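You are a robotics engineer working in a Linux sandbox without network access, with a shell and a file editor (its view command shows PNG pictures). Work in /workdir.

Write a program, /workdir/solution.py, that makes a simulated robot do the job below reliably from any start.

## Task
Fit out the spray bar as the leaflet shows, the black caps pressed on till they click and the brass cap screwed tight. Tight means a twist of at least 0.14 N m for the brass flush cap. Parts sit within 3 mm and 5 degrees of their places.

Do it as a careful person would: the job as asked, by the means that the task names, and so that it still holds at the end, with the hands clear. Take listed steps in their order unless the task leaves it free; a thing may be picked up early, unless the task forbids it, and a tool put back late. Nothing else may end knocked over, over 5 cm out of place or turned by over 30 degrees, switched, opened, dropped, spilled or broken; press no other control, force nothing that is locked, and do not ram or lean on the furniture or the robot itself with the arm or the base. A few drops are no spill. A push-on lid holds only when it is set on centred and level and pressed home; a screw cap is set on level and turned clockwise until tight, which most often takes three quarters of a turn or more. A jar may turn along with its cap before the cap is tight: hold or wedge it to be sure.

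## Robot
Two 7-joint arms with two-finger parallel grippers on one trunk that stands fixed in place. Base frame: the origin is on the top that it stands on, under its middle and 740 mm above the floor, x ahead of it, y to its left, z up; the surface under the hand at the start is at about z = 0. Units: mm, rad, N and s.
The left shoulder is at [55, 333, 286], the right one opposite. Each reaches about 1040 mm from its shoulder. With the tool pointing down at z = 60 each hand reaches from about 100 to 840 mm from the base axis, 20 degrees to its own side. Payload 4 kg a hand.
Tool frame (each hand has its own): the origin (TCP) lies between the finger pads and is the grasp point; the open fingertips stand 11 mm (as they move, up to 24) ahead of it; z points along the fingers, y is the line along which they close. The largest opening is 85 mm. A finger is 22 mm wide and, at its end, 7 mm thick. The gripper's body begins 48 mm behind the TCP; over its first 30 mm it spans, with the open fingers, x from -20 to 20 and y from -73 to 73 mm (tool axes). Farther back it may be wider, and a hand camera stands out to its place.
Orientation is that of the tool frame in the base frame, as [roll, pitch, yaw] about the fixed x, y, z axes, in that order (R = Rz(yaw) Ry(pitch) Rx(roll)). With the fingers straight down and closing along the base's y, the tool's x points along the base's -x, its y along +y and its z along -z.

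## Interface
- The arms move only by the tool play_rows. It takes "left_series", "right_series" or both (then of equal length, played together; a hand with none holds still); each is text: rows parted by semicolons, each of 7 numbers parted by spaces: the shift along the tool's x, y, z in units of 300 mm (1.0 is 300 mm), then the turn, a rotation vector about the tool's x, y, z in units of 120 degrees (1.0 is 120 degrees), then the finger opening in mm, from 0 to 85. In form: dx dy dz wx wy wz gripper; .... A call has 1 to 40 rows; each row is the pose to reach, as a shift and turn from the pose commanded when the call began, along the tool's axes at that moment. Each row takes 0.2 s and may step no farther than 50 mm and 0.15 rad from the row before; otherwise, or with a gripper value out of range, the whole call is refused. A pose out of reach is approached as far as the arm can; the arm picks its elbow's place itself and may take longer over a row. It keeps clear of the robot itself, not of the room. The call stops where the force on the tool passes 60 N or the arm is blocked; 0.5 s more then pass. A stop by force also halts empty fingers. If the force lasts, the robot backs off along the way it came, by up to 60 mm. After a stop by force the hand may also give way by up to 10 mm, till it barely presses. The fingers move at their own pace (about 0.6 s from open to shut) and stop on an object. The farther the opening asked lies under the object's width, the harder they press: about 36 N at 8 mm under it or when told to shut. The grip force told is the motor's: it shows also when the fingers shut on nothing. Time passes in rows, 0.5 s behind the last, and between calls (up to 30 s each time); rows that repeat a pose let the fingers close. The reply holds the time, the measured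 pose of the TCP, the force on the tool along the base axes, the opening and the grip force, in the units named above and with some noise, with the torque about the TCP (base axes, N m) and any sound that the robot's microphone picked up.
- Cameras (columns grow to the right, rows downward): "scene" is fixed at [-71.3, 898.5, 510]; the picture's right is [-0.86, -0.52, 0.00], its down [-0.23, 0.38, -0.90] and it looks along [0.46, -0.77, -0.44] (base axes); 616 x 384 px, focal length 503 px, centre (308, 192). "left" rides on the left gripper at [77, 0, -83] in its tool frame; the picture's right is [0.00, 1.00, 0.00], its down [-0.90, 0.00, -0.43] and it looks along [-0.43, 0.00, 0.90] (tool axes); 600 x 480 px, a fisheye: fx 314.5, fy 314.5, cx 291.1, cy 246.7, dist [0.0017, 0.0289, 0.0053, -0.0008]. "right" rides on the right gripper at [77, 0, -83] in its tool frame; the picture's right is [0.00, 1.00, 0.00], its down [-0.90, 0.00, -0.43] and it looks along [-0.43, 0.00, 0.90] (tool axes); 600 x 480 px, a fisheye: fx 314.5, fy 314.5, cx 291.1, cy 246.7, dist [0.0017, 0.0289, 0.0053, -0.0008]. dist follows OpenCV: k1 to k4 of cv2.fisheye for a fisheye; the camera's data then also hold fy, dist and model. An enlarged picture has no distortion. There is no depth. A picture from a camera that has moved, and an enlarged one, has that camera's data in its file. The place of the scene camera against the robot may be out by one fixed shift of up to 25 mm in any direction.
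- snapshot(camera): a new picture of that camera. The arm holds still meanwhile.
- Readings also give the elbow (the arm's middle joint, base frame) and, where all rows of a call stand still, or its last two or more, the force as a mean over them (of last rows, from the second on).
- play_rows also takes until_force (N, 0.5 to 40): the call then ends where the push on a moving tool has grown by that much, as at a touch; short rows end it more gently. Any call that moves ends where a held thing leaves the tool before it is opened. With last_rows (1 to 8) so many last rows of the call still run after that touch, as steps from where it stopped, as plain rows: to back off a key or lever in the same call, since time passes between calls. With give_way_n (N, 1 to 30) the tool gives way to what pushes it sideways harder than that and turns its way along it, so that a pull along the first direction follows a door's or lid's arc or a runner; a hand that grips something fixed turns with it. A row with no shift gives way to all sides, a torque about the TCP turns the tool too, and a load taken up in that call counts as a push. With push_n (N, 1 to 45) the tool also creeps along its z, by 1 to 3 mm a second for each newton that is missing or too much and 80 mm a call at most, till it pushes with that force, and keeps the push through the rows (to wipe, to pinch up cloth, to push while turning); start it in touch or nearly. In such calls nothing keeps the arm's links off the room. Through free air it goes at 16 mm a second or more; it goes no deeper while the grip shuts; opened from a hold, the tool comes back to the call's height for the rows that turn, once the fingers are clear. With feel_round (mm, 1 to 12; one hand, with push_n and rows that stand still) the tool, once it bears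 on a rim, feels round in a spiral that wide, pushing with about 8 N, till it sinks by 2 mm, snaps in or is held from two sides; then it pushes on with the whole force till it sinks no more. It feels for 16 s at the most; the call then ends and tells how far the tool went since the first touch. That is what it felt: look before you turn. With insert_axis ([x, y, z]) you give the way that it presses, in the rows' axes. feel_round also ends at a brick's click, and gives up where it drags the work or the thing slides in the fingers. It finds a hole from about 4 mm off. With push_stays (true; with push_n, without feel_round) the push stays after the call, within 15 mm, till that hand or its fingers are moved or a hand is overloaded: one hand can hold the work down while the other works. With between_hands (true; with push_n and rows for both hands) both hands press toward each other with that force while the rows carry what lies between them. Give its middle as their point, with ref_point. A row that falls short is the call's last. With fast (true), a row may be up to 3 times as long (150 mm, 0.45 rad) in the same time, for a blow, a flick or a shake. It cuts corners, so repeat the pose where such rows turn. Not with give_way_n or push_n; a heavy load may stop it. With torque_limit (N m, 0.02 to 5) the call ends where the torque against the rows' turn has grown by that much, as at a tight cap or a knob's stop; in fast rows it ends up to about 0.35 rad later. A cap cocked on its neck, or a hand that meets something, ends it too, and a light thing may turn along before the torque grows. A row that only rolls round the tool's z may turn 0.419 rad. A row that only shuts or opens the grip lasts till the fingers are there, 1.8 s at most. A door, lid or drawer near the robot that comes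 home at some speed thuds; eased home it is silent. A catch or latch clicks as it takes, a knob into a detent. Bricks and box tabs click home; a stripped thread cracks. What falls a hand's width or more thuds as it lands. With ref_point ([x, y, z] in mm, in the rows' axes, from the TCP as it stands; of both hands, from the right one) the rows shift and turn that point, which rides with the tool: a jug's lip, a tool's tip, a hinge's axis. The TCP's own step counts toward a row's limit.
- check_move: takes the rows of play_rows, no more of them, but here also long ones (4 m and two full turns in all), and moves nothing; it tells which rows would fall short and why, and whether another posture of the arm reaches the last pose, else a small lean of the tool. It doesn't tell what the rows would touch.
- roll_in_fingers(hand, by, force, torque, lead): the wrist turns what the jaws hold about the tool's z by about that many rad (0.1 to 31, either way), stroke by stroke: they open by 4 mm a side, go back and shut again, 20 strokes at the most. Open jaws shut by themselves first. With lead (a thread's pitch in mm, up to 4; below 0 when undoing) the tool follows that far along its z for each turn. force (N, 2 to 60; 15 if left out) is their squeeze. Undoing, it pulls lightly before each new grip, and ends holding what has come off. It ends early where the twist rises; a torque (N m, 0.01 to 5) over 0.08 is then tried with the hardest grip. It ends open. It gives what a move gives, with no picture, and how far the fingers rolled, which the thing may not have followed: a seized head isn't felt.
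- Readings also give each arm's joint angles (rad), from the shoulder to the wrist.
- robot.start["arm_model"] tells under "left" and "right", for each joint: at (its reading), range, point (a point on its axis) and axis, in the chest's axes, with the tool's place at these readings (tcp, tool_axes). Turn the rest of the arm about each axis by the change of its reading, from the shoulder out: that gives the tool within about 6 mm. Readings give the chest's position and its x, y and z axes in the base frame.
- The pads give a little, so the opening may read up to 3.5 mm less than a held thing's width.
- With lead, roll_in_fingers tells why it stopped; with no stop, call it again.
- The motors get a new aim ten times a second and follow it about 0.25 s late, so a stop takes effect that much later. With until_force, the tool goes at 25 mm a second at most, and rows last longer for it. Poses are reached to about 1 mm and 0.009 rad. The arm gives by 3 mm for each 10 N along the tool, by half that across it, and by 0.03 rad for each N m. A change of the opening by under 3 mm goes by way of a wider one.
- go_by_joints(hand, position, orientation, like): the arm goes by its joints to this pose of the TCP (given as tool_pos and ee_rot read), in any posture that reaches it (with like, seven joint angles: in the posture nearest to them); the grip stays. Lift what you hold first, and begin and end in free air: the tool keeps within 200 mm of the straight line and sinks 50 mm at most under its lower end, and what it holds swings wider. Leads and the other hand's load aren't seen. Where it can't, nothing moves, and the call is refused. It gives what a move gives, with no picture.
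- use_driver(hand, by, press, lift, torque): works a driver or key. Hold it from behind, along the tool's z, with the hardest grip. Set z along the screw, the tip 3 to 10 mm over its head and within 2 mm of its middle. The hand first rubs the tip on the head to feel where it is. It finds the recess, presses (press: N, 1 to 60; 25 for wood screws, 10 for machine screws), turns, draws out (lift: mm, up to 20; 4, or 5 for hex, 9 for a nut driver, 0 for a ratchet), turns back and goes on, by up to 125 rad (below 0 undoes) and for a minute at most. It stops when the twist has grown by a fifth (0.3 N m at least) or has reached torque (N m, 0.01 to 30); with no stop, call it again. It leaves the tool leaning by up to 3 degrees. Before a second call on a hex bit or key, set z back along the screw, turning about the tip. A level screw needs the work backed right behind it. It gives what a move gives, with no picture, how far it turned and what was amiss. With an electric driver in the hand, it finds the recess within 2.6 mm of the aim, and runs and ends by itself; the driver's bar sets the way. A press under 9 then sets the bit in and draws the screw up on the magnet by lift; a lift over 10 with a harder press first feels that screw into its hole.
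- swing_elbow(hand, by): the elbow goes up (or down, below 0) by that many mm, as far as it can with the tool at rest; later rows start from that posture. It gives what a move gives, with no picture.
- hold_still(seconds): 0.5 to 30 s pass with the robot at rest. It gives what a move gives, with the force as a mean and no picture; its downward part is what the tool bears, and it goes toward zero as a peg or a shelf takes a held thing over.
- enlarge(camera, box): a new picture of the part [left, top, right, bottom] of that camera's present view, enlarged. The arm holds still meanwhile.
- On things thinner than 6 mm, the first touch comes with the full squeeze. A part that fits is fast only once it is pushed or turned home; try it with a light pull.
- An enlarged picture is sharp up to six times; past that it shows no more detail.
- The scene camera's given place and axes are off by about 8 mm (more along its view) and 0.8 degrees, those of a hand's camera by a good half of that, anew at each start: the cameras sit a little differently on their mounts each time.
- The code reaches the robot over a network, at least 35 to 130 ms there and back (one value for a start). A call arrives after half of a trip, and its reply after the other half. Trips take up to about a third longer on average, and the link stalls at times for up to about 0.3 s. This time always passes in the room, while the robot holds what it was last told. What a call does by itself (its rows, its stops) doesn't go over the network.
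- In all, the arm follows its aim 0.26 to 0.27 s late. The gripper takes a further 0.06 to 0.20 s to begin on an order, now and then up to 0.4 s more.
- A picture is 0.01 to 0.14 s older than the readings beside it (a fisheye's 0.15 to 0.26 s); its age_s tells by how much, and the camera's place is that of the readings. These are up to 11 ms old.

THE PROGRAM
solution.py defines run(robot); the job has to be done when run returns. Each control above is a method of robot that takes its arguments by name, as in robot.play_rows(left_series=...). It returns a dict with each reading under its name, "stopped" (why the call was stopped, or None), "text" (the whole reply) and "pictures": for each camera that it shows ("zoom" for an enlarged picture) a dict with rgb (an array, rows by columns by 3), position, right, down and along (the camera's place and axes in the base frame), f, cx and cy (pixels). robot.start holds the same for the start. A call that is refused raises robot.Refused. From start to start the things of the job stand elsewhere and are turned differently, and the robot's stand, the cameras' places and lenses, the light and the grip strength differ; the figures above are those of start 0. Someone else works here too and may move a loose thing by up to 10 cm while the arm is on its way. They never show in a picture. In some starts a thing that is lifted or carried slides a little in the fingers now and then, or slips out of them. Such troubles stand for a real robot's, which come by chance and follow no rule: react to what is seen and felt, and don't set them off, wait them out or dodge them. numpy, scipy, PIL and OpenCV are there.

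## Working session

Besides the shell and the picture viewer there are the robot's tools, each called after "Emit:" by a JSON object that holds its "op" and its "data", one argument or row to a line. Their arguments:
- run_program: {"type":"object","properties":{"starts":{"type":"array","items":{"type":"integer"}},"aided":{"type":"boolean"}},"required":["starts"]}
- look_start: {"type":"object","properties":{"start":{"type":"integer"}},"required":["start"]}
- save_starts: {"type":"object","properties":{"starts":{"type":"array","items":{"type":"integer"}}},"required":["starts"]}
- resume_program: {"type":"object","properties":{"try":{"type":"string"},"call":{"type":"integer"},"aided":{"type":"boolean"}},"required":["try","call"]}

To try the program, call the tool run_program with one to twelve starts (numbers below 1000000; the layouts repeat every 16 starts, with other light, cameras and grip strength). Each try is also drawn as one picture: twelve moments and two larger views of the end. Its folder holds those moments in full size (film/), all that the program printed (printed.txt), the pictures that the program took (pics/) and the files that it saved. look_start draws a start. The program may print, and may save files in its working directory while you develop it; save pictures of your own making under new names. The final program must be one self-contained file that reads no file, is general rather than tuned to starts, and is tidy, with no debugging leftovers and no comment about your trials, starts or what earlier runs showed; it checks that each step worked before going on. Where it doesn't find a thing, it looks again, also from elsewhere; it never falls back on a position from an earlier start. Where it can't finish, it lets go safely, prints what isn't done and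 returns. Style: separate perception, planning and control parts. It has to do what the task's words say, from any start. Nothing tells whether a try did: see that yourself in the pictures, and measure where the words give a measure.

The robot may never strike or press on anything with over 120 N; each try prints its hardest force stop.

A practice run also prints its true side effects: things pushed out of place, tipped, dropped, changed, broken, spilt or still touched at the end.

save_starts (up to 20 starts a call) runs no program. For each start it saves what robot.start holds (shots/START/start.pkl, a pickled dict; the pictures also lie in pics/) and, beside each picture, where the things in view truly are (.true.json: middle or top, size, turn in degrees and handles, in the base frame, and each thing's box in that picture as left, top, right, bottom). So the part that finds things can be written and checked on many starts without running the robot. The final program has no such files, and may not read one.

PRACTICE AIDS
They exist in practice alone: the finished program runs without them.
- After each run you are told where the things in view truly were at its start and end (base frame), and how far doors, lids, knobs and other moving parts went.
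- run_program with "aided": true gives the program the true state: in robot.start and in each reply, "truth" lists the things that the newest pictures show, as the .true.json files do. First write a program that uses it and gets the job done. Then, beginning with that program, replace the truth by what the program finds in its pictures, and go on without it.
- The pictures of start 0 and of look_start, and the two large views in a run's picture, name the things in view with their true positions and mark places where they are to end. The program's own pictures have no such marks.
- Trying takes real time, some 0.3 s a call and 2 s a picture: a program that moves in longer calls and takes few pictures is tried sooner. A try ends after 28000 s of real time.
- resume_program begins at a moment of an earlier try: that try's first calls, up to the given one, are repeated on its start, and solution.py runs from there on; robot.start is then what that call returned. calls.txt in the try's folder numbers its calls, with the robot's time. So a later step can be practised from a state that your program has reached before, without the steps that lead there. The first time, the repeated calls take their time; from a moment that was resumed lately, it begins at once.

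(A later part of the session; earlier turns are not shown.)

```bash
cd /workdir && cat src/3_planning.py
```

```text
# ======================================================================================
# Planning: reach, clear ways, holds on a part and poses to look from
# ======================================================================================

UPPER_ARM, FOREARM, WRIST = 421.0, 314.0, 309.5
POINTING_DOWN = np.diag([-1.0, 1.0, -1.0])
ROW_SHIFT, ROW_TURN = 45.0, 0.13
MOST_LEAN = np.radians(62)


class Pose:
    """A pose of the tool. With no lean it points down; a positive lean lifts the camera's side."""

    def __init__(self, position, yaw, lean=0.0, roll=0.0):
        self.position, self.angles = np.array(position, float), np.array([yaw, lean, roll], float)
        self.yaw, self.lean = yaw, lean
        self.rotation = Rotation.from_euler("ZYX", self.angles).as_matrix() @ POINTING_DOWN
        self.wrist = self.position - self.rotation[:, 2] * WRIST

    @classmethod
    def of(cls, position, rotation):
        return cls(position, *Rotation.from_matrix(rotation @ POINTING_DOWN).as_euler("ZYX"))

    @classmethod
    def putting(cls, tool_point, point, yaw, lean=0.0):
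        """The pose that brings a point of the tool frame to a point of the room."""
        return cls(point - cls(point, yaw, lean).rotation @ tool_point, yaw, lean)

    def shifted(self, shift):
        return Pose(self.position + shift, *self.angles)

    def raised(self, by):
        return self.shifted(UP * by)

    def at_height(self, z):
        return self.raised(z - self.position[2])

    def angle_to(self, other):
        return Rotation.from_matrix(self.rotation.T @ other.rotation).magnitude()

    def to_room(self, part):
        return part.moved(self.rotation, self.position)

    def to_tool(self, part):
        return part.moved(self.rotation.T, -self.position @ self.rotation)


def cheapest(options, surcharge):
    """Yields the options (cost, thing) by cost plus surcharge, working out few of the surcharges."""
    ready = []
    for order, (cost, thing) in enumerate(sorted(options, key=lambda option: option[0])):
        while ready and ready[0][0] <= cost:
            yield heapq.heappop(ready)[2]
        extra = surcharge(thing)
        if np.isfinite(extra):
            heapq.heappush(ready, (cost + extra, order, thing))
    while ready:
        yield heapq.heappop(ready)[2]


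# ---- Reach ----

Posture = namedtuple("Posture", "span bearing bend twist")


def posture(hand, pose):
    """The arm with its elbow up: its span and bearing from shoulder to wrist, the wrist's bend,
    and the hand's twist, which is 0 at the stop of the last joint."""
    reach = pose.wrist - SHOULDERS[hand]
    span, bearing = np.linalg.norm(reach), np.arctan2(reach[1], reach[0])
    inner = np.arccos(np.clip((span ** 2 + FOREARM ** 2 - UPPER_ARM ** 2) / (2 * span * FOREARM), -1, 1))
    slope = np.arcsin(reach[2] / span) - inner
    forearm, across = level(bearing) * np.cos(slope) + UP * np.sin(slope), level(bearing + np.pi / 2)
    x, y, z = pose.rotation.T
    hinge = np.cross(forearm, z)
    hinge = hinge * np.sign(hinge @ across) + 0.3 * across
    return Posture(span, bearing, np.arccos(np.clip(forearm @ z, -1, 1)), np.arctan2(-hinge @ x, hinge @ y))


def slack(hand, pose):
    """How far the pose is from the arm's limits: below 0 is out of reach, 1 is at ease."""
    span, bearing, bend, twist = posture(hand, pose)
    return min((span - 246) / 40, (725 - span) / 50, (2.0 - bend) / 0.3, (abs(twist) - 0.15) / 0.5,
               (2.5 - abs(bearing)) / 0.6, 1.0)


def strain(hand, *poses):
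    """The cost of working at these poses."""
    least = min(slack(hand, pose) for pose in poses)
    if least < 0.12:
        return np.inf
    straight_wrist = max(0.0, 0.25 - min(posture(hand, pose).bend for pose in poses))
    crossing_over = max(0.0, -SIDE[hand] * poses[0].wrist[1] - 150) / 200
    return 0.8 * (1 - least) ** 2 + straight_wrist + crossing_over


def wound_yaw(hand, pose):
    """The pose's yaw, with the whole turns that keep the last joint within its range."""
    _, bearing, _, twist = posture(hand, pose)
    near = bearing + SIDE[hand] * (SIDE[hand] * twist % (2 * np.pi))
    return near + wrap(pose.yaw - near)


def turning(hand, start, goal):
    return abs(wound_yaw(hand, goal) - wound_yaw(hand, start))


def hand_for(point, busy):
    """The hand on the point's side; near the middle, the one that is busy already."""
    return busy if abs(point[1]) < 130 else "left" if point[1] > 0 else "right"


# ---- Clearance ----

def skin(block, spacing):
    """Points on the faces of a block given by its corners."""
    points = []
    for a, b, c in block[ConvexHull(block).simplices]:
        count = int(max(np.linalg.norm(b - a), np.linalg.norm(c - a), np.linalg.norm(c - b)) / spacing) + 1
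        shares = [(i, j) for i in range(count + 1) for j in range(count + 1 - i)]
        points.append(a + np.array(shares) / count @ [b - a, c - a])
    points = np.vstack([block] + points)
    return points[np.unique(np.round(points / (0.6 * spacing)), axis=0, return_index=True)[1]]


@lru_cache(maxsize=None)
def hand_skin(opening):
    return np.vstack([skin(block, 8) for block in finger_blocks(opening)] + [skin(block, 22) for block in HAND_BLOCKS])


def tool_skin(opening, held=None):
    points = hand_skin(round(opening))
    return points if held is None else np.vstack([points, held.solid.vertices])


def clearance(pose, points, solids, enough=15.0):
    """The gap between points of the tool frame and the solids; -1 if they reach the table."""
    points = points @ pose.rotation.T + pose.position
    if points[:, 2].min() < 0.3:
        return -1.0
    gap, low, high = enough, points.min(0) - enough, points.max(0) + enough
    for solid in solids:
        if (solid.low < high).all() and (solid.high > low).all():
            near = points[points[:, 2] < solid.high[2] + enough]
            near = near[((near > solid.low - enough) & (near < solid.high + enough)).all(1)]
            if len(near):
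                gap = min(gap, solid.distance(near).min())
    return gap


def crowding(gap, least=0.5):
    """The cost of passing things by this gap."""
    return np.inf if gap < least else 1.2 * max(0.0, 1 - (gap - least) / 9) ** 2


# ---- Ways ----

def in_rows(curve, shift=ROW_SHIFT):
    """Poses along a curve, a function of 0..1, spaced closely enough to be played as rows."""
    coarse = [curve(s) for s in np.linspace(0, 1, 9)]
    steps = [max(np.linalg.norm(b.position - a.position) / shift, a.angle_to(b) / ROW_TURN)
             for a, b in zip(coarse, coarse[1:])]
    count = max(1, int(np.ceil(8 * max(steps))))
    return [curve(i / count) for i in range(1, count + 1)]


def line(start, goal, shift=ROW_SHIFT, whole_turn=None):
    """The straight way, turning the short way unless the yaw's whole change is given."""
    change = wrap(goal.angles - start.angles)
    if whole_turn is not None:
        change[0] = whole_turn
    return in_rows(lambda s: Pose(start.position + s * (goal.position - start.position),
                                  *(start.angles + s * change)), shift)


def rolled(start, angle, step):
    """The start, and poses that roll the tool about its own axis from there."""
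    angles = np.linspace(0, angle, int(np.ceil(abs(angle) / step)) + 1)
    return [Pose.of(start.position, start.rotation @ about_z(a)) for a in angles]


def beeline(hand, start, goal):
    return line(start, goal, whole_turn=wound_yaw(hand, goal) - wound_yaw(hand, start))


def arc(hand, start, goal):
    """The way on which the wrist swings round the shoulder."""
    def polar(pose):
        x, y, _ = pose.wrist - SHOULDERS[hand]
        return np.r_[np.hypot(x, y), np.arctan2(y, x), pose.position[2], wound_yaw(hand, pose), pose.angles[1:]]

    first, last = polar(start), polar(goal)

    def curve(s):
        radius, bearing, z, *angles = first + s * (last - first)
        wrist = SHOULDERS[hand] + radius * level(bearing)
        return Pose(wrist + Pose(wrist, *angles).rotation[:, 2] * WRIST, *angles).at_height(z)

    return in_rows(curve)


def ways(hand, start, goal, points, solids):
    """Yields clear ways within reach, the low and straight ones first."""
    gap = min(clearance(start, points, solids), clearance(goal, points, solids), 13.0) - 1.0
    ease = min(slack(hand, start), slack(hand, goal), 0.1) - 0.02
    top = max(start.position[2], goal.position[2])
    for height in (None, top, top + 25, top + 60, top + 110, top + 170, max(top + 10, 360.0)):
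        first, last = (start, goal) if height is None else (start.at_height(height), goal.at_height(height))
        for route in (beeline, arc):
            way = route(hand, first, last)
            if first.position[2] > start.position[2] + 1:
                way = line(start, first, 35) + way
            if last.position[2] > goal.position[2] + 1:
                way = way + [last] + line(last, goal, 35)
            if all(slack(hand, pose) > ease for pose in way) and \
                    all(clearance(pose, points, solids) > gap for pose in with_halves([start] + way)):
                yield way


def with_halves(way):
    for a, b in zip(way, way[1:]):
        yield Pose((a.position + b.position) / 2, *(a.angles + wrap(b.angles - a.angles) / 2))
        yield b


# ---- Holding a part and putting it down ----

Grasp = namedtuple("Grasp", "hand pose held width opening")
Placing = namedtuple("Placing", "pose port")
OVER_GRASP, OVER_ENTRY = 35.0, 10.0


def swing(held):
    """The lean of the tool at which a held part stands upright."""
    return np.arctan2(held.axis[0], -held.axis[2])


def centred(held):
    """A part in the tool frame as the shut pads leave it: midway between them."""
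    return Part(held.kind, held.foot * [1, 0, 1], held.axis * [1, 0, 1])


def lay_pads(part, lean, axis, band, aside):
    """How the pads best lie on a band of the part, whose axis is given in the tool frame:
    the cost and the part in that frame, or None."""
    radius, low, high = band
    tip = fingertip(2 * radius)
    middles = corners(np.arange(-12, 12.1, 0.5), (0,), tip + np.arange(-20, 6.1, 0.5))
    feet = middles - axis * (low + high) / 2

    def on_pads(heights, offsets, inset):
        marks = feet[:, None] + (axis * heights[:, None] + np.cross([0, 1, 0], axis) * offsets[:, None])
        return (np.abs(marks[..., 0]) <= PAD_HALF_WIDTH - inset) & (marks[..., 2] <= tip - inset)

    heights = np.linspace(low, high, 19)
    contact = on_pads(heights, 0 * heights, 2.0).mean(1) * (high - low)
    pad_corners = corners((-PAD_HALF_WIDTH, PAD_HALF_WIDTH), (0,), (tip,))[None] - feet[:, None]
    overhang = np.maximum(low - (pad_corners @ axis).min(1), 0)
    over_floor = part.foot[2] - part.lowest() + (pad_corners @ Pose(UP, 0, lean).rotation[2]).min(1)
    allowed = (contact >= min(4.0, 0.8 * (high - low))) & (over_floor > 1.8)
    for wide, height in part.shape.profile[part.shape.profile[:, 0] > radius + 1]:
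        offsets = np.linspace(-1, 1, 9) * np.sqrt(wide ** 2 - radius ** 2)
        allowed &= ~on_pads(np.full(9, height), offsets, -1.5).any(1)
    if not allowed.any():
        return None
    cost = 0.04 * (13 - contact) + 0.06 * overhang + 0.03 * np.abs(middles[:, 0] - aside) + 0.04 * abs(aside)
    best = np.where(allowed, cost, np.inf).argmin()
    return cost[best], Part(part.kind, feet[best], axis)


def stands_straight(part):
    return abs(part.axis[2]) > np.cos(0.03)


def holds(part, yaw, direct):
    """Yields (cost, lean, the part in the tool frame, its width) for grips with this heading."""
    for lean in np.radians(np.arange(-40, 61, 10)):
        axis = unit(part.axis @ Pose(UP, yaw, lean).rotation * [1, 0, 1])
        leans = np.abs([lean, np.arctan2(axis[0], -axis[2])])
        if direct and leans[1] > MOST_LEAN:
            continue
        for band in part.shape.bands + ([] if direct else part.shape.spare_bands):
            for aside in (0, -5, 5):
                laid = lay_pads(part, lean, axis, band, aside)
                if laid is not None:
                    yield laid[0] + 0.3 * leans.sum() + 0.6 * leans @ leans, lean, laid[1], 2 * band[0]


def grasps(part, poses_now, busy, solids, direct):
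    """Yields ways for either hand to grip the part, the best first. Direct ones let it be stood upright."""
    if stands_straight(part):
        headings = [np.radians(np.arange(0, 360, 15)) + poses_now[busy].yaw]
    else:
        headings = [[np.arctan2(part.axis[1], part.axis[0]) + half] for half in (0, np.pi)]
    options = []
    for yaws in headings:
        for cost, lean, held, width in holds(part, yaws[0], direct):
            for yaw in yaws:
                pose = Pose.putting(held.middle, part.middle, yaw, lean)
                options += [(cost + tight + 0.4 * (hand != busy), Grasp(hand, pose, held, width, width + room))
                            for room, tight in ((14, 0), (7, 0.3)) for hand in SIDE]

    def surcharge(grasp):
        poses = [grasp.pose, grasp.pose.raised(OVER_GRASP), grasp.pose.raised(80)]
        cost = strain(grasp.hand, *poses)
        if np.isfinite(cost):
            gap = min(clearance(pose, tool_skin(grasp.opening), solids) for pose in poses)
            cost += crowding(min(gap, clearance(grasp.pose, tool_skin(grasp.width), solids)))
            cost += 0.05 * turning(grasp.hand, poses_now[grasp.hand], grasp.pose)
        return cost

    return cheapest(options, surcharge)


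def grasp_on(grasp, part):
    """The grasp's pose, moved on to the part as it has now been located."""
    yaw = grasp.pose.yaw
    if not stands_straight(part):
        yaw += wrap(2 * (np.arctan2(part.axis[1], part.axis[0]) - yaw)) / 2
    return Pose.putting(grasp.held.middle, part.middle, yaw, grasp.pose.lean)


def over_entry(pose, held):
    """The pose from which the held part is lowered on to its seat."""
    seat = SEATS[held.shape]
    return pose.raised(seat.clear - seat.rest + OVER_ENTRY)


def placings(hand, held, width, now, scene, bar, ports, but_part=None):
    """Yields ways to set a held part on one of the ports, best with the fingers either side of the bar."""
    lean, options = swing(held), []
    for port in ports if abs(lean) < MOST_LEAN + 0.1 else ():
        for angle in np.radians(np.arange(0, 360, 15)):
            pose = Pose.putting(held.foot, bar.port(port, SEATS[held.shape].rest), bar.bearing + angle, lean)
            cost = 0.5 * abs(np.sin(angle)) + 0.04 * turning(hand, now, pose)
            options.append((cost + 0.001 * np.linalg.norm(pose.position - now.position), Placing(pose, port)))

    def surcharge(placing):
        poses = [placing.pose, over_entry(placing.pose, held), placing.pose.raised(70)]
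        cost = strain(hand, *poses)
        if np.isfinite(cost):
            solids = scene.solids(but_part, placing.port)
            cost += crowding(min(clearance(pose, tool_skin(width + 9), solids) for pose in poses), 1.5)
        return cost

    return cheapest(options, surcharge)


def layings(hand, held, width, now, scene, but_part=None):
    """Yields ways to put a held part down in a free place: upright if it can be, else on its side
    with its top towards the arm, from where it is easily stood up."""
    solids = scene.solids(but_part)
    spots = corners(np.arange(180, 481, 30), SIDE[hand] * np.arange(-100, 461, 30), (10,))
    spots = spots[np.linalg.norm((spots - SHOULDERS[hand])[:, :2], axis=1) > 330]
    room = np.minimum(np.min([solid.distance(spots) for solid in solids], axis=0), 100)
    spots = sorted(zip(0.02 * (100 - room) + 0.001 * np.linalg.norm(spots - now.position, axis=1), map(tuple, spots)))
    slope, height = held.shape.lying
    ways_to_rest = [(0.0, held.shape.length / 2, 0.0)] + [(s * (np.pi / 2 - slope), height, 2.0) for s in (-1, 1)]
    options = []
    for spot_cost, spot in spots[:24:3]:
        for tilt, z, rest_cost in ways_to_rest:
            lean = wrap(swing(held) + tilt)
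            for yaw in np.radians(np.arange(0, 360, 30)) if abs(lean) < MOST_LEAN else ():
                pose = Pose.putting(held.middle, np.r_[spot[:2], z], yaw, lean)
                under = -(tool_skin(width) @ pose.rotation[2] + pose.position[2]).min() + 1
                pose = pose.raised(max(under, 0))
                if under < 8:
                    away = pose.to_room(held).axis @ unit((spot - SHOULDERS[hand]) * [1, 1, 0])
                    cost = spot_cost + rest_cost + away + 0.1 * max(under, 0) + 0.05 * turning(hand, now, pose)
                    options.append((cost, Placing(pose, None)))

    def surcharge(placing):
        gap = clearance(placing.pose, tool_skin(width + 12), solids)
        return strain(hand, placing.pose, placing.pose.raised(60)) + crowding(gap, 5)

    return cheapest(options, surcharge)


STROKE = 1.7


def screwing_poses(hand, scene, bar):
    """Yields poses from which a clockwise stroke on the flush cap stays clear of its neighbour."""
    options = []
    for across in (bar.bearing, bar.bearing + np.pi):
        for off in np.radians([0, -8, 8]):
            z = SEATS[FLUSH_CAP].home + FLUSH_CAP.bands[0][1] + fingertip(2 * FLUSH_CAP.radius)
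            options.append((abs(off), Pose(bar.port(FLUSH_PORT, z), across + off + STROKE / 2)))
    solids = scene.solids(but_port=FLUSH_PORT)

    def surcharge(start):
        stroke = [Pose(start.position, start.yaw - angle) for angle in np.linspace(0, STROKE, 10)]
        if turning(hand, stroke[0], stroke[-1]) > np.pi:
            return np.inf
        gap = min(clearance(pose, tool_skin(2 * FLUSH_CAP.radius + 8), solids) for pose in stroke)
        return strain(hand, *stroke) + crowding(gap, 1.0)

    return cheapest(options, surcharge)


# ---- Poses to look from ----

CRUISING_HEIGHT = 380.0


def home(hand, wall):
    """A high pose out of the other arm's way and well off the wall."""
    side = SIDE[hand]
    poses = [Pose(SHOULDERS[hand] + radius * level(side * bearing), side * np.pi / 2).at_height(CRUISING_HEIGHT)
             for bearing in (0.35, 0, -0.35, -0.7) for radius in (330, 240)]
    return max(poses, key=lambda pose: clearance(pose, tool_skin(85), wall, 60))


def survey_poses(hand, round_, wall):
    """High poses whose wide pictures cover this hand's half of the table; each round has others."""
    x, shift, turned = [(380, 0, 0.0), (270, 110, 0.5), (480, 50, -0.4)][round_ % 3]
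    side, poses = SIDE[hand], []
    for y in (500, 260, 20):
        options = [Pose([x + forward, side * (y + shift), 340], side * (np.pi / 2 + turned)) for forward in (0, 50, -100)]
        poses += [pose for pose in options if slack(hand, pose) > 0.2 and clearance(pose, tool_skin(85), wall, 50) >= 50][:1]
    return poses


def viewpoints(hand, point, now, solids, height, over, yaws=None):
    """Yields poses from which the camera sees the point. It lies `height` ahead of the TCP and
    `over` towards the camera's side."""
    options = []
    for yaw in now.yaw + np.radians(np.arange(0, 360, 20)) if yaws is None else yaws:
        for lean in np.radians([0, -12, 12, -24, 24, -36, 36]):
            for share in (1.0, 0.5, 0.0):
                pose = Pose.putting(np.array([over * share, 0, height]), point, yaw, lean)
                cost = 1.5 * abs(lean) + 0.5 * (1 - share) + 0.08 * turning(hand, now, pose)
                options.append((cost, pose))

    def surcharge(pose):
        cost = strain(hand, pose)
        return cost + crowding(clearance(pose, tool_skin(85), solids), 5) if np.isfinite(cost) else cost

    return cheapest(options, surcharge)


def calibration_sights(bar):
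    """What a hand looks at to calibrate its camera: (point, height, over, yaws), far and near,
    from across the bar and from both its ends."""
    spread = np.radians([0, -20, 20])
    across = np.r_[bar.bearing + np.pi / 2 + spread, bar.bearing - np.pi / 2 + spread]
    return [(bar.port(2.5), 190, 60, across), (bar.port(1.3), 50, 0, bar.bearing + spread),
            (bar.port(0.8), 70, 30, across), (bar.port(3.4), 70, 30, across),
            (bar.port(3), 50, 0, bar.bearing + np.pi + spread)]
```

```bash
cd /workdir && sed -n 1,330p src/4_control.py
```

```text
# ======================================================================================
# Control: the arms and the job
# ======================================================================================

class Trouble(Exception):
    """An attempt went wrong in a way that a fresh look may mend."""


class GiveUp(Exception):
    """The job can't be taken further."""


SIDEWAYS_STIFFNESS = 6.7
WIDE_OPEN = 85.0
ELBOW_UP = [0, 0.3, 0, 1.5, 0, 1.3, 1.57]


class Arm:
    """One arm with its gripper and camera. `held` is the part in its fingers, in the tool frame."""

    def __init__(self, robot, hand, readings):
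        self.robot, self.hand, self.readings = robot, hand, readings
        self.camera = Camera(robot.start["pictures"][hand])
        self.other, self.bar = None, None
        self.grip, self.held, self.held_width = WIDE_OPEN, None, 0.0
        self.offset = np.zeros(3)

    def read(self, name):
        return np.array(self.readings[f"{self.hand}_{name}"], float)

    @property
    def pose(self):
        """The tool's pose, in the same terms as the pictures of its camera."""
        return Pose.of(self.read("tool_pos") + self.offset, Rotation.from_euler("xyz", self.read("ee_rot")).as_matrix())

    @property
    def width(self):
        return float(self.read("grip_width"))

    def has_hold(self):
        return self.held is not None and abs(self.width - self.held_width) < 3.6

    def outline(self):
        pose = self.pose
        return [block @ pose.rotation.T + pose.position for block in finger_blocks(self.width) + HAND_BLOCKS]

    def series(self, poses):
        """The poses as rows; a turn that passes half a circle is carried on the same way round."""
        start, rows, spin = self.pose, [], np.zeros(3)
        for pose in poses:
            shift = (pose.position - start.position) @ start.rotation
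            short = Rotation.from_matrix(start.rotation.T @ pose.rotation).as_rotvec()
            spin = min(short, short - 2 * np.pi * unit(short), key=lambda v: np.linalg.norm(v - spin))
            rows.append(" ".join(f"{value:.6f}" for value in (*shift / 300, *spin / np.radians(120), self.grip)))
        return {f"{self.hand}_series": "; ".join(rows)}

    def play(self, poses, **options):
        """Plays the poses as rows and returns the last reply."""
        while True:
            start = self.pose
            count = next((i for i, pose in enumerate(poses[:40]) if start.angle_to(pose) > 2.9), 40)
            try:
                reply = self.robot.play_rows(**self.series(poses[:count]), **options)
            except self.robot.Refused as refusal:
                raise Trouble(f"a move was refused: {refusal}") from refusal
            self.readings.update(reply)
            poses = poses[count:]
            if self.held is not None and not self.has_hold():
                raise Trouble(f"the {self.held.kind} slipped out of the fingers")
            if reply["stopped"] or not poses:
                return reply

    def move(self, way, **options):
        """Follows the way to its end, or raises Trouble."""
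        tolerance = 6 + 0.015 * np.linalg.norm(way[-1].position - self.pose.position)
        reply = self.play(way + way[-1:], **options)
        pose = self.pose
        if np.linalg.norm(pose.position - way[-1].position) > tolerance or pose.angle_to(way[-1]) > 0.04:
            raise Trouble(f"the {self.hand} hand did not get there: {reply['stopped'] or 'out of reach'}")

    def line_up(self, goal):
        """Goes to a near pose and corrects until the tool stands closely over it."""
        for _ in range(3):
            reply = self.play(line(self.pose, goal, 5), until_force=5)
            if reply["stopped"] or np.linalg.norm((self.pose.position - goal.position)[:2]) < 0.45:
                return

    def rise(self, by):
        self.move(line(self.pose, self.pose.raised(by), 25))

        self.grip = min(opening, WIDE_OPEN)
        self.play([self.pose])

    def let_go(self, opening):
        self.held = None
        self.set_grip(opening)

    def reaches(self, poses):
        """Whether the robot finds that it can pass through the poses."""
        every = -(-len(poses) // 40)
        try:
            return "fall short" not in self.robot.check_move(**self.series(poses[::-every][::-1]))["text"]
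        except self.robot.Refused:
            return False

    def is_contorted(self):
        joints = self.read("joint angles")
        askew = joints[0] + SIDE[self.hand] * posture(self.hand, self.pose).bearing
        return max(abs(askew), abs(joints[2]), abs(joints[4])) > 1.5

    def wound_yaw(self):
        """The tool's yaw, with the whole turns that the last joint tells."""
        near = posture(self.hand, self.pose).bearing + SIDE[self.hand] * (np.pi - self.read("joint angles")[6])
        return near + wrap(self.pose.yaw - near)

    def go_by_joints(self, pose):
        angles = Rotation.from_matrix(pose.rotation).as_euler("xyz")
        self.readings.update(self.robot.go_by_joints(
            hand=self.hand, position=pose.position.tolist(), orientation=angles.tolist(), like=ELBOW_UP))

    def _view(self, picture):
        view = View(picture, self.camera, self.width, self.other.outline())
        self.offset = view.tool_position - self.read("tool_pos")
        return view

    def look_around(self, reply=None):
        """A wide picture: a new one, or the one in a reply that is at hand."""
        picture = (reply or self.robot.snapshot(camera=self.hand))["pictures"][self.hand]
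        if len(self.camera.table_tints) < 4:
            self.camera.learn_table(picture["rgb"])
        return self._view(picture)

    def look_at(self, point, radius):
        """An enlarged picture of the space within the radius of the point."""
        pose = self.pose
        sight = self.camera.sight(pose.position, pose.rotation)
        half = np.clip(radius * sight.scale(point), 50, 200)
        centre = np.clip(sight.project(point), half, self.camera.size - half)
        box = [int(value) for value in (*(centre - half), *(centre + half))]
        return self._view(self.robot.enlarge(camera=self.hand, box=box)["pictures"]["zoom"])


Task = namedtuple("Task", "arm grasp placing")


class Job:
    """Works through the leaflet, checking each step before the next."""

    SPARE_ATTEMPTS = 12

    def __init__(self, robot):
        self.robot, readings = robot, dict(robot.start)
        self.arms = {hand: Arm(robot, hand, readings) for hand in SIDE}
        self.arms["left"].other, self.arms["right"].other = self.arms["right"], self.arms["left"]
        self.scene = Scene()
        self.active = None
        self.surveys = 0
        self.setbacks = []
        self.twist = 0.0

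    def run(self):
        self.persist(self.get_ready)
        views = self.persist(self.look_for_bar)
        for arm in (self.active, self.active.other):
            self.persist(self.calibrate, arm)
        self.scene.survey(views)
        for step in STEPS:
            self.do_step(step)
        self.persist(self.tighten)
        self.persist(self.inspect)

    def persist(self, action, *arguments, attempts=4):
        for _ in range(attempts):
            try:
                return action(*arguments)
            except Trouble as trouble:
                self.recover(trouble)
        raise GiveUp(f"{action.__name__} failed {attempts} times")

    def unfinished(self):
        missing = [f"{kind} on port {port + 1}" for step in STEPS for port, kind in self.open_ports(step).items()]
        return missing + ([] if self.twist >= TIGHT_TWIST else ["tightening the brass cap"])

    # ---- Getting about ----

    def get_ready(self):
        """Lifts both hands over everything and brings them home, the outer one first."""
        self.scene.find_tall_things([arm.look_around(self.robot.start) for arm in self.arms.values()])
        for arm in sorted(self.arms.values(), key=lambda arm: -SIDE[arm.hand] * arm.pose.position[1]):
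            lifted, goal = arm.pose.at_height(CRUISING_HEIGHT), home(arm.hand, self.scene.wall)
            arm.play(line(arm.pose, lifted) + line(lifted, goal, whole_turn=wound_yaw(arm.hand, goal) - arm.wound_yaw()))
            self.straighten(arm)

    def use(self, arm):
        """Sends the other arm home, so that only one is over the table."""
        if self.active is not None and self.active is not arm:
            self.park(self.active)
        self.active = arm
        return arm

    def park(self, arm):
        self.travel(arm, home(arm.hand, self.scene.wall))
        self.straighten(arm)

    def straighten(self, arm):
        """Brings the elbow of an arm that is at home up again, if it has strayed."""
        if arm.is_contorted():
            try:
                arm.go_by_joints(home(arm.hand, self.scene.wall))
            except self.robot.Refused as refusal:
                print(f"The {arm.hand} elbow stays where it is: {refusal}")

    def find_way(self, arm, goal, beyond=(), start=None, held=None):
        """A clear way to the goal that the robot confirms along with the poses beyond it, or None."""
        start, held = start or arm.pose, held or arm.held
        points = tool_skin(arm.held_width if held is not None else max(arm.width, arm.grip), held)
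        for _, way in zip(range(4), ways(arm.hand, start, goal, points, self.scene.solids())):
            if arm.reaches(way + list(beyond)):
                return way
        return None

    def travel(self, arm, goal):
        way = self.find_way(arm, goal)
        if way is None:
            raise Trouble(f"no clear way for the {arm.hand} hand")
        arm.move(way)

    def travel_to_any(self, arm, goals, most=6):
        for _, goal in zip(range(most), goals):
            way = self.find_way(arm, goal)
            if way is not None:
                arm.move(way)
                return True
        return False

    def recover(self, trouble):
        """Frees the hand after a failed attempt and looks at what is under it."""
        print(f"Trying again: {trouble}")
        arm = self.active
        if arm is None:
            return
        try:
            if arm.has_hold():
                self.put_down(arm)
            arm.let_go(max(arm.width + 6, 30))
            if arm.pose.position[2] < 230:
                arm.play(line(arm.pose, arm.pose.at_height(230), 25))
            if arm.is_contorted():
                self.park(arm)
            if arm.bar is not None:
                self.scene.update_parts(arm.look_around())
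        except Trouble as further:
            print(f"While recovering: {further}")

    # ---- Looking ----

    def look_over_table(self):
        """Wide pictures of the whole table from both hands."""
        views = []
        round_, self.surveys = self.surveys, self.surveys + 1
        for arm in sorted(self.arms.values(), key=lambda arm: arm is not self.active):
            self.use(arm).grip = WIDE_OPEN
            for pose in survey_poses(arm.hand, round_, self.scene.wall):
                if self.travel_to_any(arm, [pose, pose.shifted([30, 0, 0])]):
                    views.append(arm.look_around())
        if not views:
            raise Trouble("no view of the table")
        return views

    def look_for_bar(self):
        views = self.look_over_table()
        self.scene.find_tall_things(views)
        self.scene.bar = find_bar(views)
        if self.scene.bar is None:
            raise Trouble("the bar was not seen")
        return views

    def survey(self):
        self.scene.survey(self.look_over_table())

    def calibrate(self, arm):
        """Finds how the arm's camera sits and where the ports are for this arm."""
        self.use(arm).grip = WIDE_OPEN
        views, bar = [], self.scene.bar
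        for point, height, over, yaws in calibration_sights(bar):
            if self.travel_to_any(arm, viewpoints(arm.hand, point, arm.pose, self.scene.solids(), height, over, yaws)):
                views.append(arm.look_at(point, 155 if height > 100 else 110))
        if len(views) < 4:
            raise Trouble("too few views of the bar")
        bar = arm.other.bar or orient_bar(views[0], bar)
        mount, bar, misfit = calibrate(views, bar, range(FLUSH_PORT))
        if misfit > 0.8:
            raise Trouble("the views of the bar disagree")
        arm.camera.mount, arm.bar, self.scene.bar = mount, bar, bar

    def examine(self, part, arm):
        """Goes over the part and locates it closely. Returns it with the picture."""
        scene = self.scene
        for arm in (arm, arm.other):
            self.use(arm).grip = 50.0
            if self.travel_to_any(arm, viewpoints(arm.hand, part.middle, arm.pose, scene.solids(), 140, 70)):
                break
        else:
            raise Trouble(f"no view of a {part.kind}")
        wide = arm.look_around()
        if scene.furniture_has_moved(wide):
            self.survey()
            return None, None
        scene.update_parts(wide)
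        near = [p for p in scene.loose if p.kind in lookalikes(part.kind) and apart(p, part) < 40]
        if not near:
            raise Trouble(f"a {part.kind} is no longer where it was")
        part = min(near, key=lambda p: apart(p, part))
        view = arm.look_at(part.middle, 40)
        fit = locate([view], lookalikes(part.kind), part.middle, scene.floors(part.middle))
        if fit.quality < PLAIN_FIT - 0.15:
            scene.dismiss(part)
            raise Trouble(f"what looked like a {part.kind} is none")
        scene.replace(part, fit.part, 1.0)
        return fit.part, view

    # ---- One step of the leaflet ----

    def open_ports(self, step):
        return {port: kind for port, kind in step.items() if all(p.kind != kind for p in self.scene.fitted[port])}

    def do_step(self, step):
```

```bash
cd /workdir && sed -n 330,620p src/4_control.py; cat dev/trace.py; cat dev/build.sh; cat dev/short.sh
```

```text
    def do_step(self, step):
        attempts = 2 * len(step) + self.SPARE_ATTEMPTS
        while self.open_ports(step):
            attempts -= 1
            if attempts < 0:
                raise GiveUp("too many attempts failed")
            try:
                self.fit_next(self.open_ports(step))
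            except Trouble as trouble:
                self.recover(trouble)

    def choose(self, kinds):
        """The part to take next, or None: one on the active hand's side that has given no trouble."""
        def cost(part):
            switch = hand_for(part.middle, self.active.hand) != self.active.hand
            troubles = sum(apart(part, other) < 20 for other in self.setbacks)
            off_bar = np.linalg.norm(part.middle - self.scene.bar.origin)
            return 2 * troubles + switch + 4 * (part.kind not in kinds) + off_bar / 1000

        def worth_a_look(part):
            doubtful = self.scene.loose[part] > 1.0 and any(kind in kinds for kind in lookalikes(part.kind))
            return part.kind in kinds or doubtful

        return min(filter(worth_a_look, self.scene.loose), key=cost, default=None)

    def fit_next(self, open_ports):
        if self.active.is_contorted():
            self.park(self.active)
        part = self.choose(set(open_ports.values()))
        if part is None:
            self.survey()
            return
        self.setbacks.append(part)
        part, view = self.examine(part, self.arms[hand_for(part.middle, self.active.hand)])
        ports = [port for port, kind in open_ports.items() if part is not None and kind == part.kind]
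        if not ports:
            return
        task = self.pick(part, view, ports)
        if task.placing.port is None:
            self.put_down(task.arm)
        else:
            self.place(task.arm, ports)
        self.setbacks.pop()

    def plan(self, part, ports):
        """An arm, a grasp and a placing for the part, and the way to it. If it can't go on to a
        port from where it lies, the task is to put it down in a better way first."""
        scene, solids = self.scene, self.scene.solids(but_part=part)
        for direct in (True, False):
            refusals, poses_now = 0, {hand: arm.pose for hand, arm in self.arms.items()}
            for _, grasp in zip(range(80), grasps(part, poses_now, self.active.hand, solids, direct)):
                arm = self.arms[grasp.hand]
                if direct:
                    options = placings(arm.hand, grasp.held, grasp.width, grasp.pose, scene, arm.bar, ports, part)
                else:
                    options = layings(arm.hand, grasp.held, grasp.width, grasp.pose, scene, part)
                placing = next(options, None)
                if placing is None:
                    continue
                self.use(arm).grip = grasp.opening
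                lifted = grasp.pose.raised(80)
                onward = arc(arm.hand, lifted, placing.pose.raised(70)) + [placing.pose]
                way = self.find_way(arm, grasp.pose.raised(OVER_GRASP), [grasp.pose] * 3 + [lifted] + onward)
                if way is not None:
                    return Task(arm, grasp, placing), way
                refusals += 1
                if refusals > 12:
                    break
        raise Trouble(f"no way to take a {part.kind}")

    def pick(self, part, view, ports):
        """Takes up the part, after a last look from just over it."""
        scene = self.scene
        for _ in range(3):
            task, way = self.plan(part, ports)
            arm, grasp = task.arm, task.grasp
            arm.move(way)
            close = arm.look_at(part.middle, 32)
            fit = locate([view, close], [part.kind], part.middle, scene.floors(part.middle))
            if fit.quality < PLAIN_FIT - 0.15:
                raise Trouble(f"the {part.kind} is not under the hand")
            scene.replace(part, fit.part, 1.0)
            as_planned = np.linalg.norm(fit.part.middle - part.middle) < 4 and fit.part.axis @ part.axis > np.cos(0.2)
            part = fit.part
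            if as_planned:
                break
        else:
            raise Trouble(f"the {part.kind} could not be located")

        pose = grasp_on(grasp, part)
        above = pose.raised(OVER_GRASP - 6)
        arm.move(line(arm.pose, above) + line(above, pose, 5), until_force=5)
        arm.set_grip(0.0)
        arm.held, arm.held_width = centred(arm.pose.to_tool(part)), grasp.width
        if not arm.has_hold():
            arm.let_go(grasp.opening)
            raise Trouble(f"the fingers missed the {part.kind}")
        del scene.loose[part]
        arm.rise(max(50 - part.lowest(), 20))
        return task

    def check_held(self, arm):
        """Looks at the held part. Tells whether it has swung in the fingers."""
        expected = arm.pose.to_room(arm.held)
        view = arm.look_at(expected.middle, 28)
        part = follow_held_part(view, expected)
        if part is None:
            raise Trouble(f"the {expected.kind} does not sit in the fingers as it should")
        arm.held = centred(arm.pose.to_tool(part))
        return part.axis @ expected.axis < np.cos(0.12)

    def put_down(self, arm):
        """Puts the held part down on a free place of the table."""
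        for _, laying in zip(range(6), layings(arm.hand, arm.held, arm.held_width, arm.pose, self.scene)):
            way = self.find_way(arm, laying.pose.raised(OVER_GRASP + 15), [laying.pose])
            if way is not None:
                arm.move(way)
                arm.play(line(arm.pose, laying.pose.raised(-0.5), 4), until_force=3)
                part = arm.pose.to_room(arm.held)
                arm.let_go(arm.held_width + 12)
                self.scene.loose[part] = 5.0
                arm.rise(60)
                return
        raise Trouble(f"no place to put the {arm.held.kind} down")

    def place(self, arm, ports):
        """Carries the held part to one of the ports, seats it, lets go and checks it."""
        placing = self.carry(arm, ports)
        part = arm.bar.seated(arm.held.kind, placing.port)
        self.seat(arm, placing)
        arm.let_go(arm.held_width + 9)
        arm.rise(50)
        self.check_seated(arm, part, placing.port)

    def carry(self, arm, ports):
        """Brings the held part upright over a port, with its place in the fingers known."""
        for _ in range(4):
            options = placings(arm.hand, arm.held, arm.held_width, arm.pose, self.scene, arm.bar, ports)
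            for _, placing in zip(range(8), options):
                way = self.find_way(arm, over_entry(placing.pose, arm.held), [placing.pose])
                if way is not None:
                    break
            else:
                raise Trouble(f"no way to bring the {arm.held.kind} on to a port")
            arm.move(way)
            if not self.check_held(arm):
                return placing
        raise Trouble(f"the {arm.held.kind} keeps swinging in the fingers")

    def seat(self, arm, placing):
        """Lowers the held part on to its seat, giving way where it rubs, and presses it home."""
        shape, yaw = arm.held.shape, placing.pose.yaw
        seat, nudge = SEATS[shape], np.zeros(3)

        def aim(z):
            return Pose.putting(arm.held.foot, arm.bar.port(placing.port, z) + nudge, yaw, swing(arm.held))

        def foot_height():
            return arm.pose.to_room(arm.held).foot[2]

        heard = ""
        for attempt in range(6):
            if foot_height() > seat.entry + 1:
                arm.line_up(aim(seat.entry + 2.5))
            top = aim(foot_height())
            reply = arm.play([top] + line(top, aim(seat.rest - 2.5), 3), until_force=9)
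            heard += reply.get("heard") or ""
            if foot_height() < seat.rest + 1.8:
                break
            sideways = arm.read("force") * [1, 1, 0]
            if np.linalg.norm(sideways) > 2 and attempt % 3 < 2:
                nudge += sideways / SIDEWAYS_STIFFNESS + 0.3 * unit(sideways)
            elif shape in (STRAINER, TIP) and foot_height() < seat.entry - 2.5:
                return
            else:
                heard += self.feel_for_seat(arm)
                nudge = (arm.pose.to_room(arm.held).foot - arm.bar.port(placing.port)) * [1, 1, 0]
                if foot_height() > seat.entry - 2.5 or attempt == 2:
                    arm.move(line(arm.pose, over_entry(aim(seat.rest), arm.held), 15))
                    self.check_held(arm)
                    nudge = np.zeros(3)
        else:
            arm.rise(seat.clear + OVER_ENTRY - foot_height())
            raise Trouble(f"the {arm.held.kind} would not go on to port {placing.port + 1}")
        for depth in (7, 11) if shape is QUICK_CAP else ():
            if not heard:
                heard = arm.play(line(arm.pose, arm.pose.raised(-depth), 2), until_force=30).get("heard") or ""

    @staticmethod
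    def feel_for_seat(arm):
        down = (-UP @ arm.pose.rotation).round(4).tolist()
        reply = arm.play([arm.pose] * 2, push_n=9, feel_round=3, insert_axis=down)
        return reply.get("heard") or ""

    def check_seated(self, arm, part, port):
        """Looks at a part that has been let go of on a port, and books it as fitted or as loose."""
        fit = fit_on_port(arm.look_at(part.middle, 32), part)
        seat = SEATS[part.shape]
        highest = seat.rest + 1.8 if part.shape is not QUICK_CAP else seat.home + 1.8
        if fit.quality > PLAIN_FIT - 0.1 and fit.part.foot[2] < highest and fit.part.axis[2] > np.cos(0.07):
            self.scene.fitted[port].append(part)
            return
        self.scene.loose[fit.part] = 1.0
        raise Trouble(f"the {part.kind} does not sit on port {port + 1}")

    # ---- The brass cap and the last look ----

    def tighten(self):
        """Screws the brass cap down, stroke by stroke, until the twist is well over the least asked."""
        for arm in (self.active, self.active.other):
            starts = list(screwing_poses(arm.hand, self.scene, arm.bar))
            if starts:
                self.use(arm).grip = 2 * FLUSH_CAP.radius + 8
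            for start in starts:
                end = Pose(start.position, start.yaw - STROKE)
                way = self.find_way(arm, start.raised(40), [start] + line(start, end))
                if way is not None:
                    arm.move(way)
                    return self.screw(arm, start)
        raise Trouble("no way to turn the brass cap")

    def screw(self, arm, start):
        seat, opening = SEATS[FLUSH_CAP], arm.grip
        arm.move(line(arm.pose, start.raised(seat.rest - seat.home - 1), 5), until_force=5)
        for stroke in range(24):
            arm.set_grip(2 * FLUSH_CAP.radius - 5)
            if abs(arm.width - 2 * FLUSH_CAP.radius) > 3:
                raise Trouble("the brass cap is not between the fingers")
            reply = arm.play(rolled(arm.pose.raised(-0.7), STROKE, 0.25), torque_limit=0.08)
            if reply["stopped"]:
                arm.set_grip(0.0)
                arm.play(rolled(arm.pose, 0.4, 0.02), torque_limit=0.2)
                self.twist = float(arm.read("wrist_torque")[2])
                if self.twist >= 1.25 * TIGHT_TWIST:
                    break
            arm.set_grip(opening)
            height = max(seat.rest - seat.home - 1 - 0.4 * stroke, 0)
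            arm.move(line(arm.pose, start.raised(height)))
        arm.set_grip(opening)
        arm.rise(50)
        if self.twist < 1.25 * TIGHT_TWIST:
            raise Trouble("the brass cap did not come tight")

    def inspect(self):
        """Looks at the top part on each port."""
        arm = self.active
        for port in (4.5, 2.5, 0.5):
            point = arm.bar.port(port, 75)
            if not self.travel_to_any(arm, viewpoints(arm.hand, point, arm.pose, self.scene.solids(), 80, 10)):
                continue
            view = arm.look_at(point, 55)
            for k in (int(port), int(port) + 1):
                part = arm.bar.seated(self.scene.fitted[k][-1].kind, k)
                fit = fit_on_port(view, part)
                if fit.quality < PLAIN_FIT - 0.15 or fit.part.foot[2] > part.foot[2] + 2.5:
                    print(f"The {part.kind} on port {k + 1} does not look home.")

    def withdraw(self):
        """Leaves both hands empty and clear of the work."""
        arm = self.active
        if arm is not None:
            try:
                if arm.has_hold():
                    self.put_down(arm)
                self.park(arm)
            except Trouble as trouble:
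                print(f"While withdrawing: {trouble}")


def run(robot):
    job = Job(robot)
    try:
        job.run()
    except GiveUp as reason:
        print(f"Stopping: {reason}.")
    job.withdraw()
    missing = job.unfinished()
    if missing:
        print("Not done: " + ", ".join(missing) + ".")
    else:
        print(f"The spray bar is fitted out; the brass cap took a twist of {job.twist:.2f} N m.")


# ---- dev trace ----
import pickle, time, traceback
np.set_printoptions(precision=2, suppress=True, linewidth=200)
REC, LOG = [], []
def say(*a): LOG.append(' '.join(str(x) for x in a))
_print = print
def print(*a):
    say('!!', *a); _print(*a)
class Recorder:
    def __init__(s, robot):
        s.robot, s.start, s.Refused, s.n, s.t, s.pics = robot, robot.start, robot.Refused, 0, 0, 0
    def __getattr__(s, name):
        def call(**kw):
            s.n += 1
            try: r = getattr(s.robot, name)(**kw)
            except s.Refused as e:
                REC.append((name, kw, str(e))); say(s.n, name, 'REFUSED', e); raise
            q = dict(r)
            if r.get('pictures'):
                q['pictures'] = {k: dict(v, rgb=cv2.imencode('.png', v['rgb'])[1]) for k, v in r['pictures'].items()}
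            REC.append((name, kw, q)); s.t = r.get('t', s.t)
            h = 'left' if 'left_series' in kw or kw.get('hand') == 'left' else 'right'
            if name == 'check_move':
                if 'fall short' in r['text']: say(s.n, '    check', r['text'][:200])
            elif name in ('snapshot', 'enlarge'): say(s.n, '   ', name, kw)
            else:
                rows = kw.get(h+'_series', '').split(';')
                p = Pose.of(r[h+'_tool_pos'], Rotation.from_euler('xyz', r[h+'_ee_rot']).as_matrix())
                extra = {k: v for k, v in r.items() if not k.startswith(('left_', 'right_', 'chest', 'text', 'truth', 'pictures')) and 'allow a turn' not in k and v is not None and k != 't'}
                say(s.n, '  t=%.1f' % s.t, name[:4], h[0], len(rows), {k: v for k, v in kw.items() if not k.endswith('series') and k not in ('like','orientation','position','hand')} or '', p.position.round(1), np.degrees(p.angles).round(1),
                    'F', r[h+'_force'], 'T', r[h+'_wrist_torque'], 'w', r[h+'_grip_width'], r[h+'_grip_force'], 'q', np.round(r[h+'_joint angles'], 1), extra or '')
            return r
        return call
Part.__repr__ = lambda p: '%s%s%s' % (p.kind, p.foot.round(1), p.axis.round(2))
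Pose.__repr__ = lambda p: '%s%s' % (p.position.round(1), np.degrees(p.angles).round(0))
Bar.__repr__ = lambda b: 'Bar%s %.4f' % (b.origin[:2].round(2), b.bearing)
def traced(name, show=lambda a, r: r):
    f = globals()[name]
    def g(*a, **k):
        t = time.process_time(); r = f(*a, **k); say('     ', name, show(a, r), '%.1fs' % (time.process_time()-t)); return r
    globals()[name] = g
for n in ('locate', 'fit_on_port', 'find_bar', 'find_leaflet', 'find_far_edge', 'find_racks', 'orient_bar'): traced(n)
traced('calibrate', lambda a, r: (r[0]*[1, 1, 1, 1e3, 1e3, 1e3], r[1], round(r[2], 2)))
traced('fit_held_part', lambda a, r: 'q %.2f shift %s tilt %s' % (r.quality, (r.part.foot-a[1].foot) @ a[0].tool_rotation, (r.part.axis-a[1].axis) @ a[0].tool_rotation))
def traced_method(cls, name, before=None, after=None):
    f = getattr(cls, name)
    def g(self, *a, **k):
        if before: say('>', name, before(self, a))
        t = time.process_time(); r = f(self, *a, **k)
        if after: say('<', name, after(self, r), '%.1fs' % (time.process_time()-t))
        return r
    g.__name__ = name; setattr(cls, name, g)
traced_method(Scene, 'survey', None, lambda s, r: (s.table.vertices[::2, :2].round().tolist(), sorted((p.kind, *map(int, p.foot[:2].round())) for p in s.loose)))
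traced_method(Job, 'examine', lambda s, a: (a[0], a[1].hand))
traced_method(Job, 'plan', None, lambda s, r: (r[0].arm.hand, r[0].grasp, r[0].placing))
traced_method(Job, 'seat', lambda s, a: (a[0].held, a[1], a[0].bar.port(a[1].port), a[0].offset))
traced_method(Job, 'tighten', lambda s, a: '')
traced_method(Job, 'put_down', lambda s, a: '')
_run = run
def run(robot):
    t = time.time(); rec = Recorder(robot)
    try: _run(rec)
    except Exception: print(traceback.format_exc())
    finally:
        _print('sim %.0f s, real %.0f s, cpu %.0f s, calls %d' % (rec.t, time.time()-t, time.process_time(), rec.n))
        open('log.txt', 'w').write('\n'.join(LOG)+'\n')
        pickle.dump((dict(robot.start), REC), open('rec.pkl', 'wb'))

_let_go = Arm.let_go
def let_go(self, opening):
    if self.held is not None:
        p = self.pose.to_room(self.held)
        k = min(range(6), key=lambda k: np.linalg.norm((self.bar.port(k)-p.foot)[:2]))
        say('  LETGO', self.hand, p.kind, k, 'foot-port', (p.foot-self.bar.port(k, 0)).round(1), 'F', self.read('force'), 'yaw', round(np.degrees(self.pose.yaw)), 'lean', round(np.degrees(self.pose.lean)))
    _let_go(self, opening)
Arm.let_go = let_go
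#!/bin/bash
# build.sh            -> clean solution.py
# build.sh dev [extra.py] -> with trace (and an extra patch file)
cd /workdir
cat src/*.py > solution.py
if [ "$1" = dev ]; then cat dev/trace.py >> solution.py; [ -n "$2" ] && cat "$2" >> solution.py; fi
python3 -c "import ast;ast.parse(open('/workdir/solution.py').read())"
#!/bin/bash
# compact view of a run's log
sed -E "s/ q \[[^]]*\]//; s/ T \[[^]]*\]//; s/np.float64//g; s/array//g" /workdir/runs/$1/log.txt | grep -v '   snapshot\|   enlarge'
```

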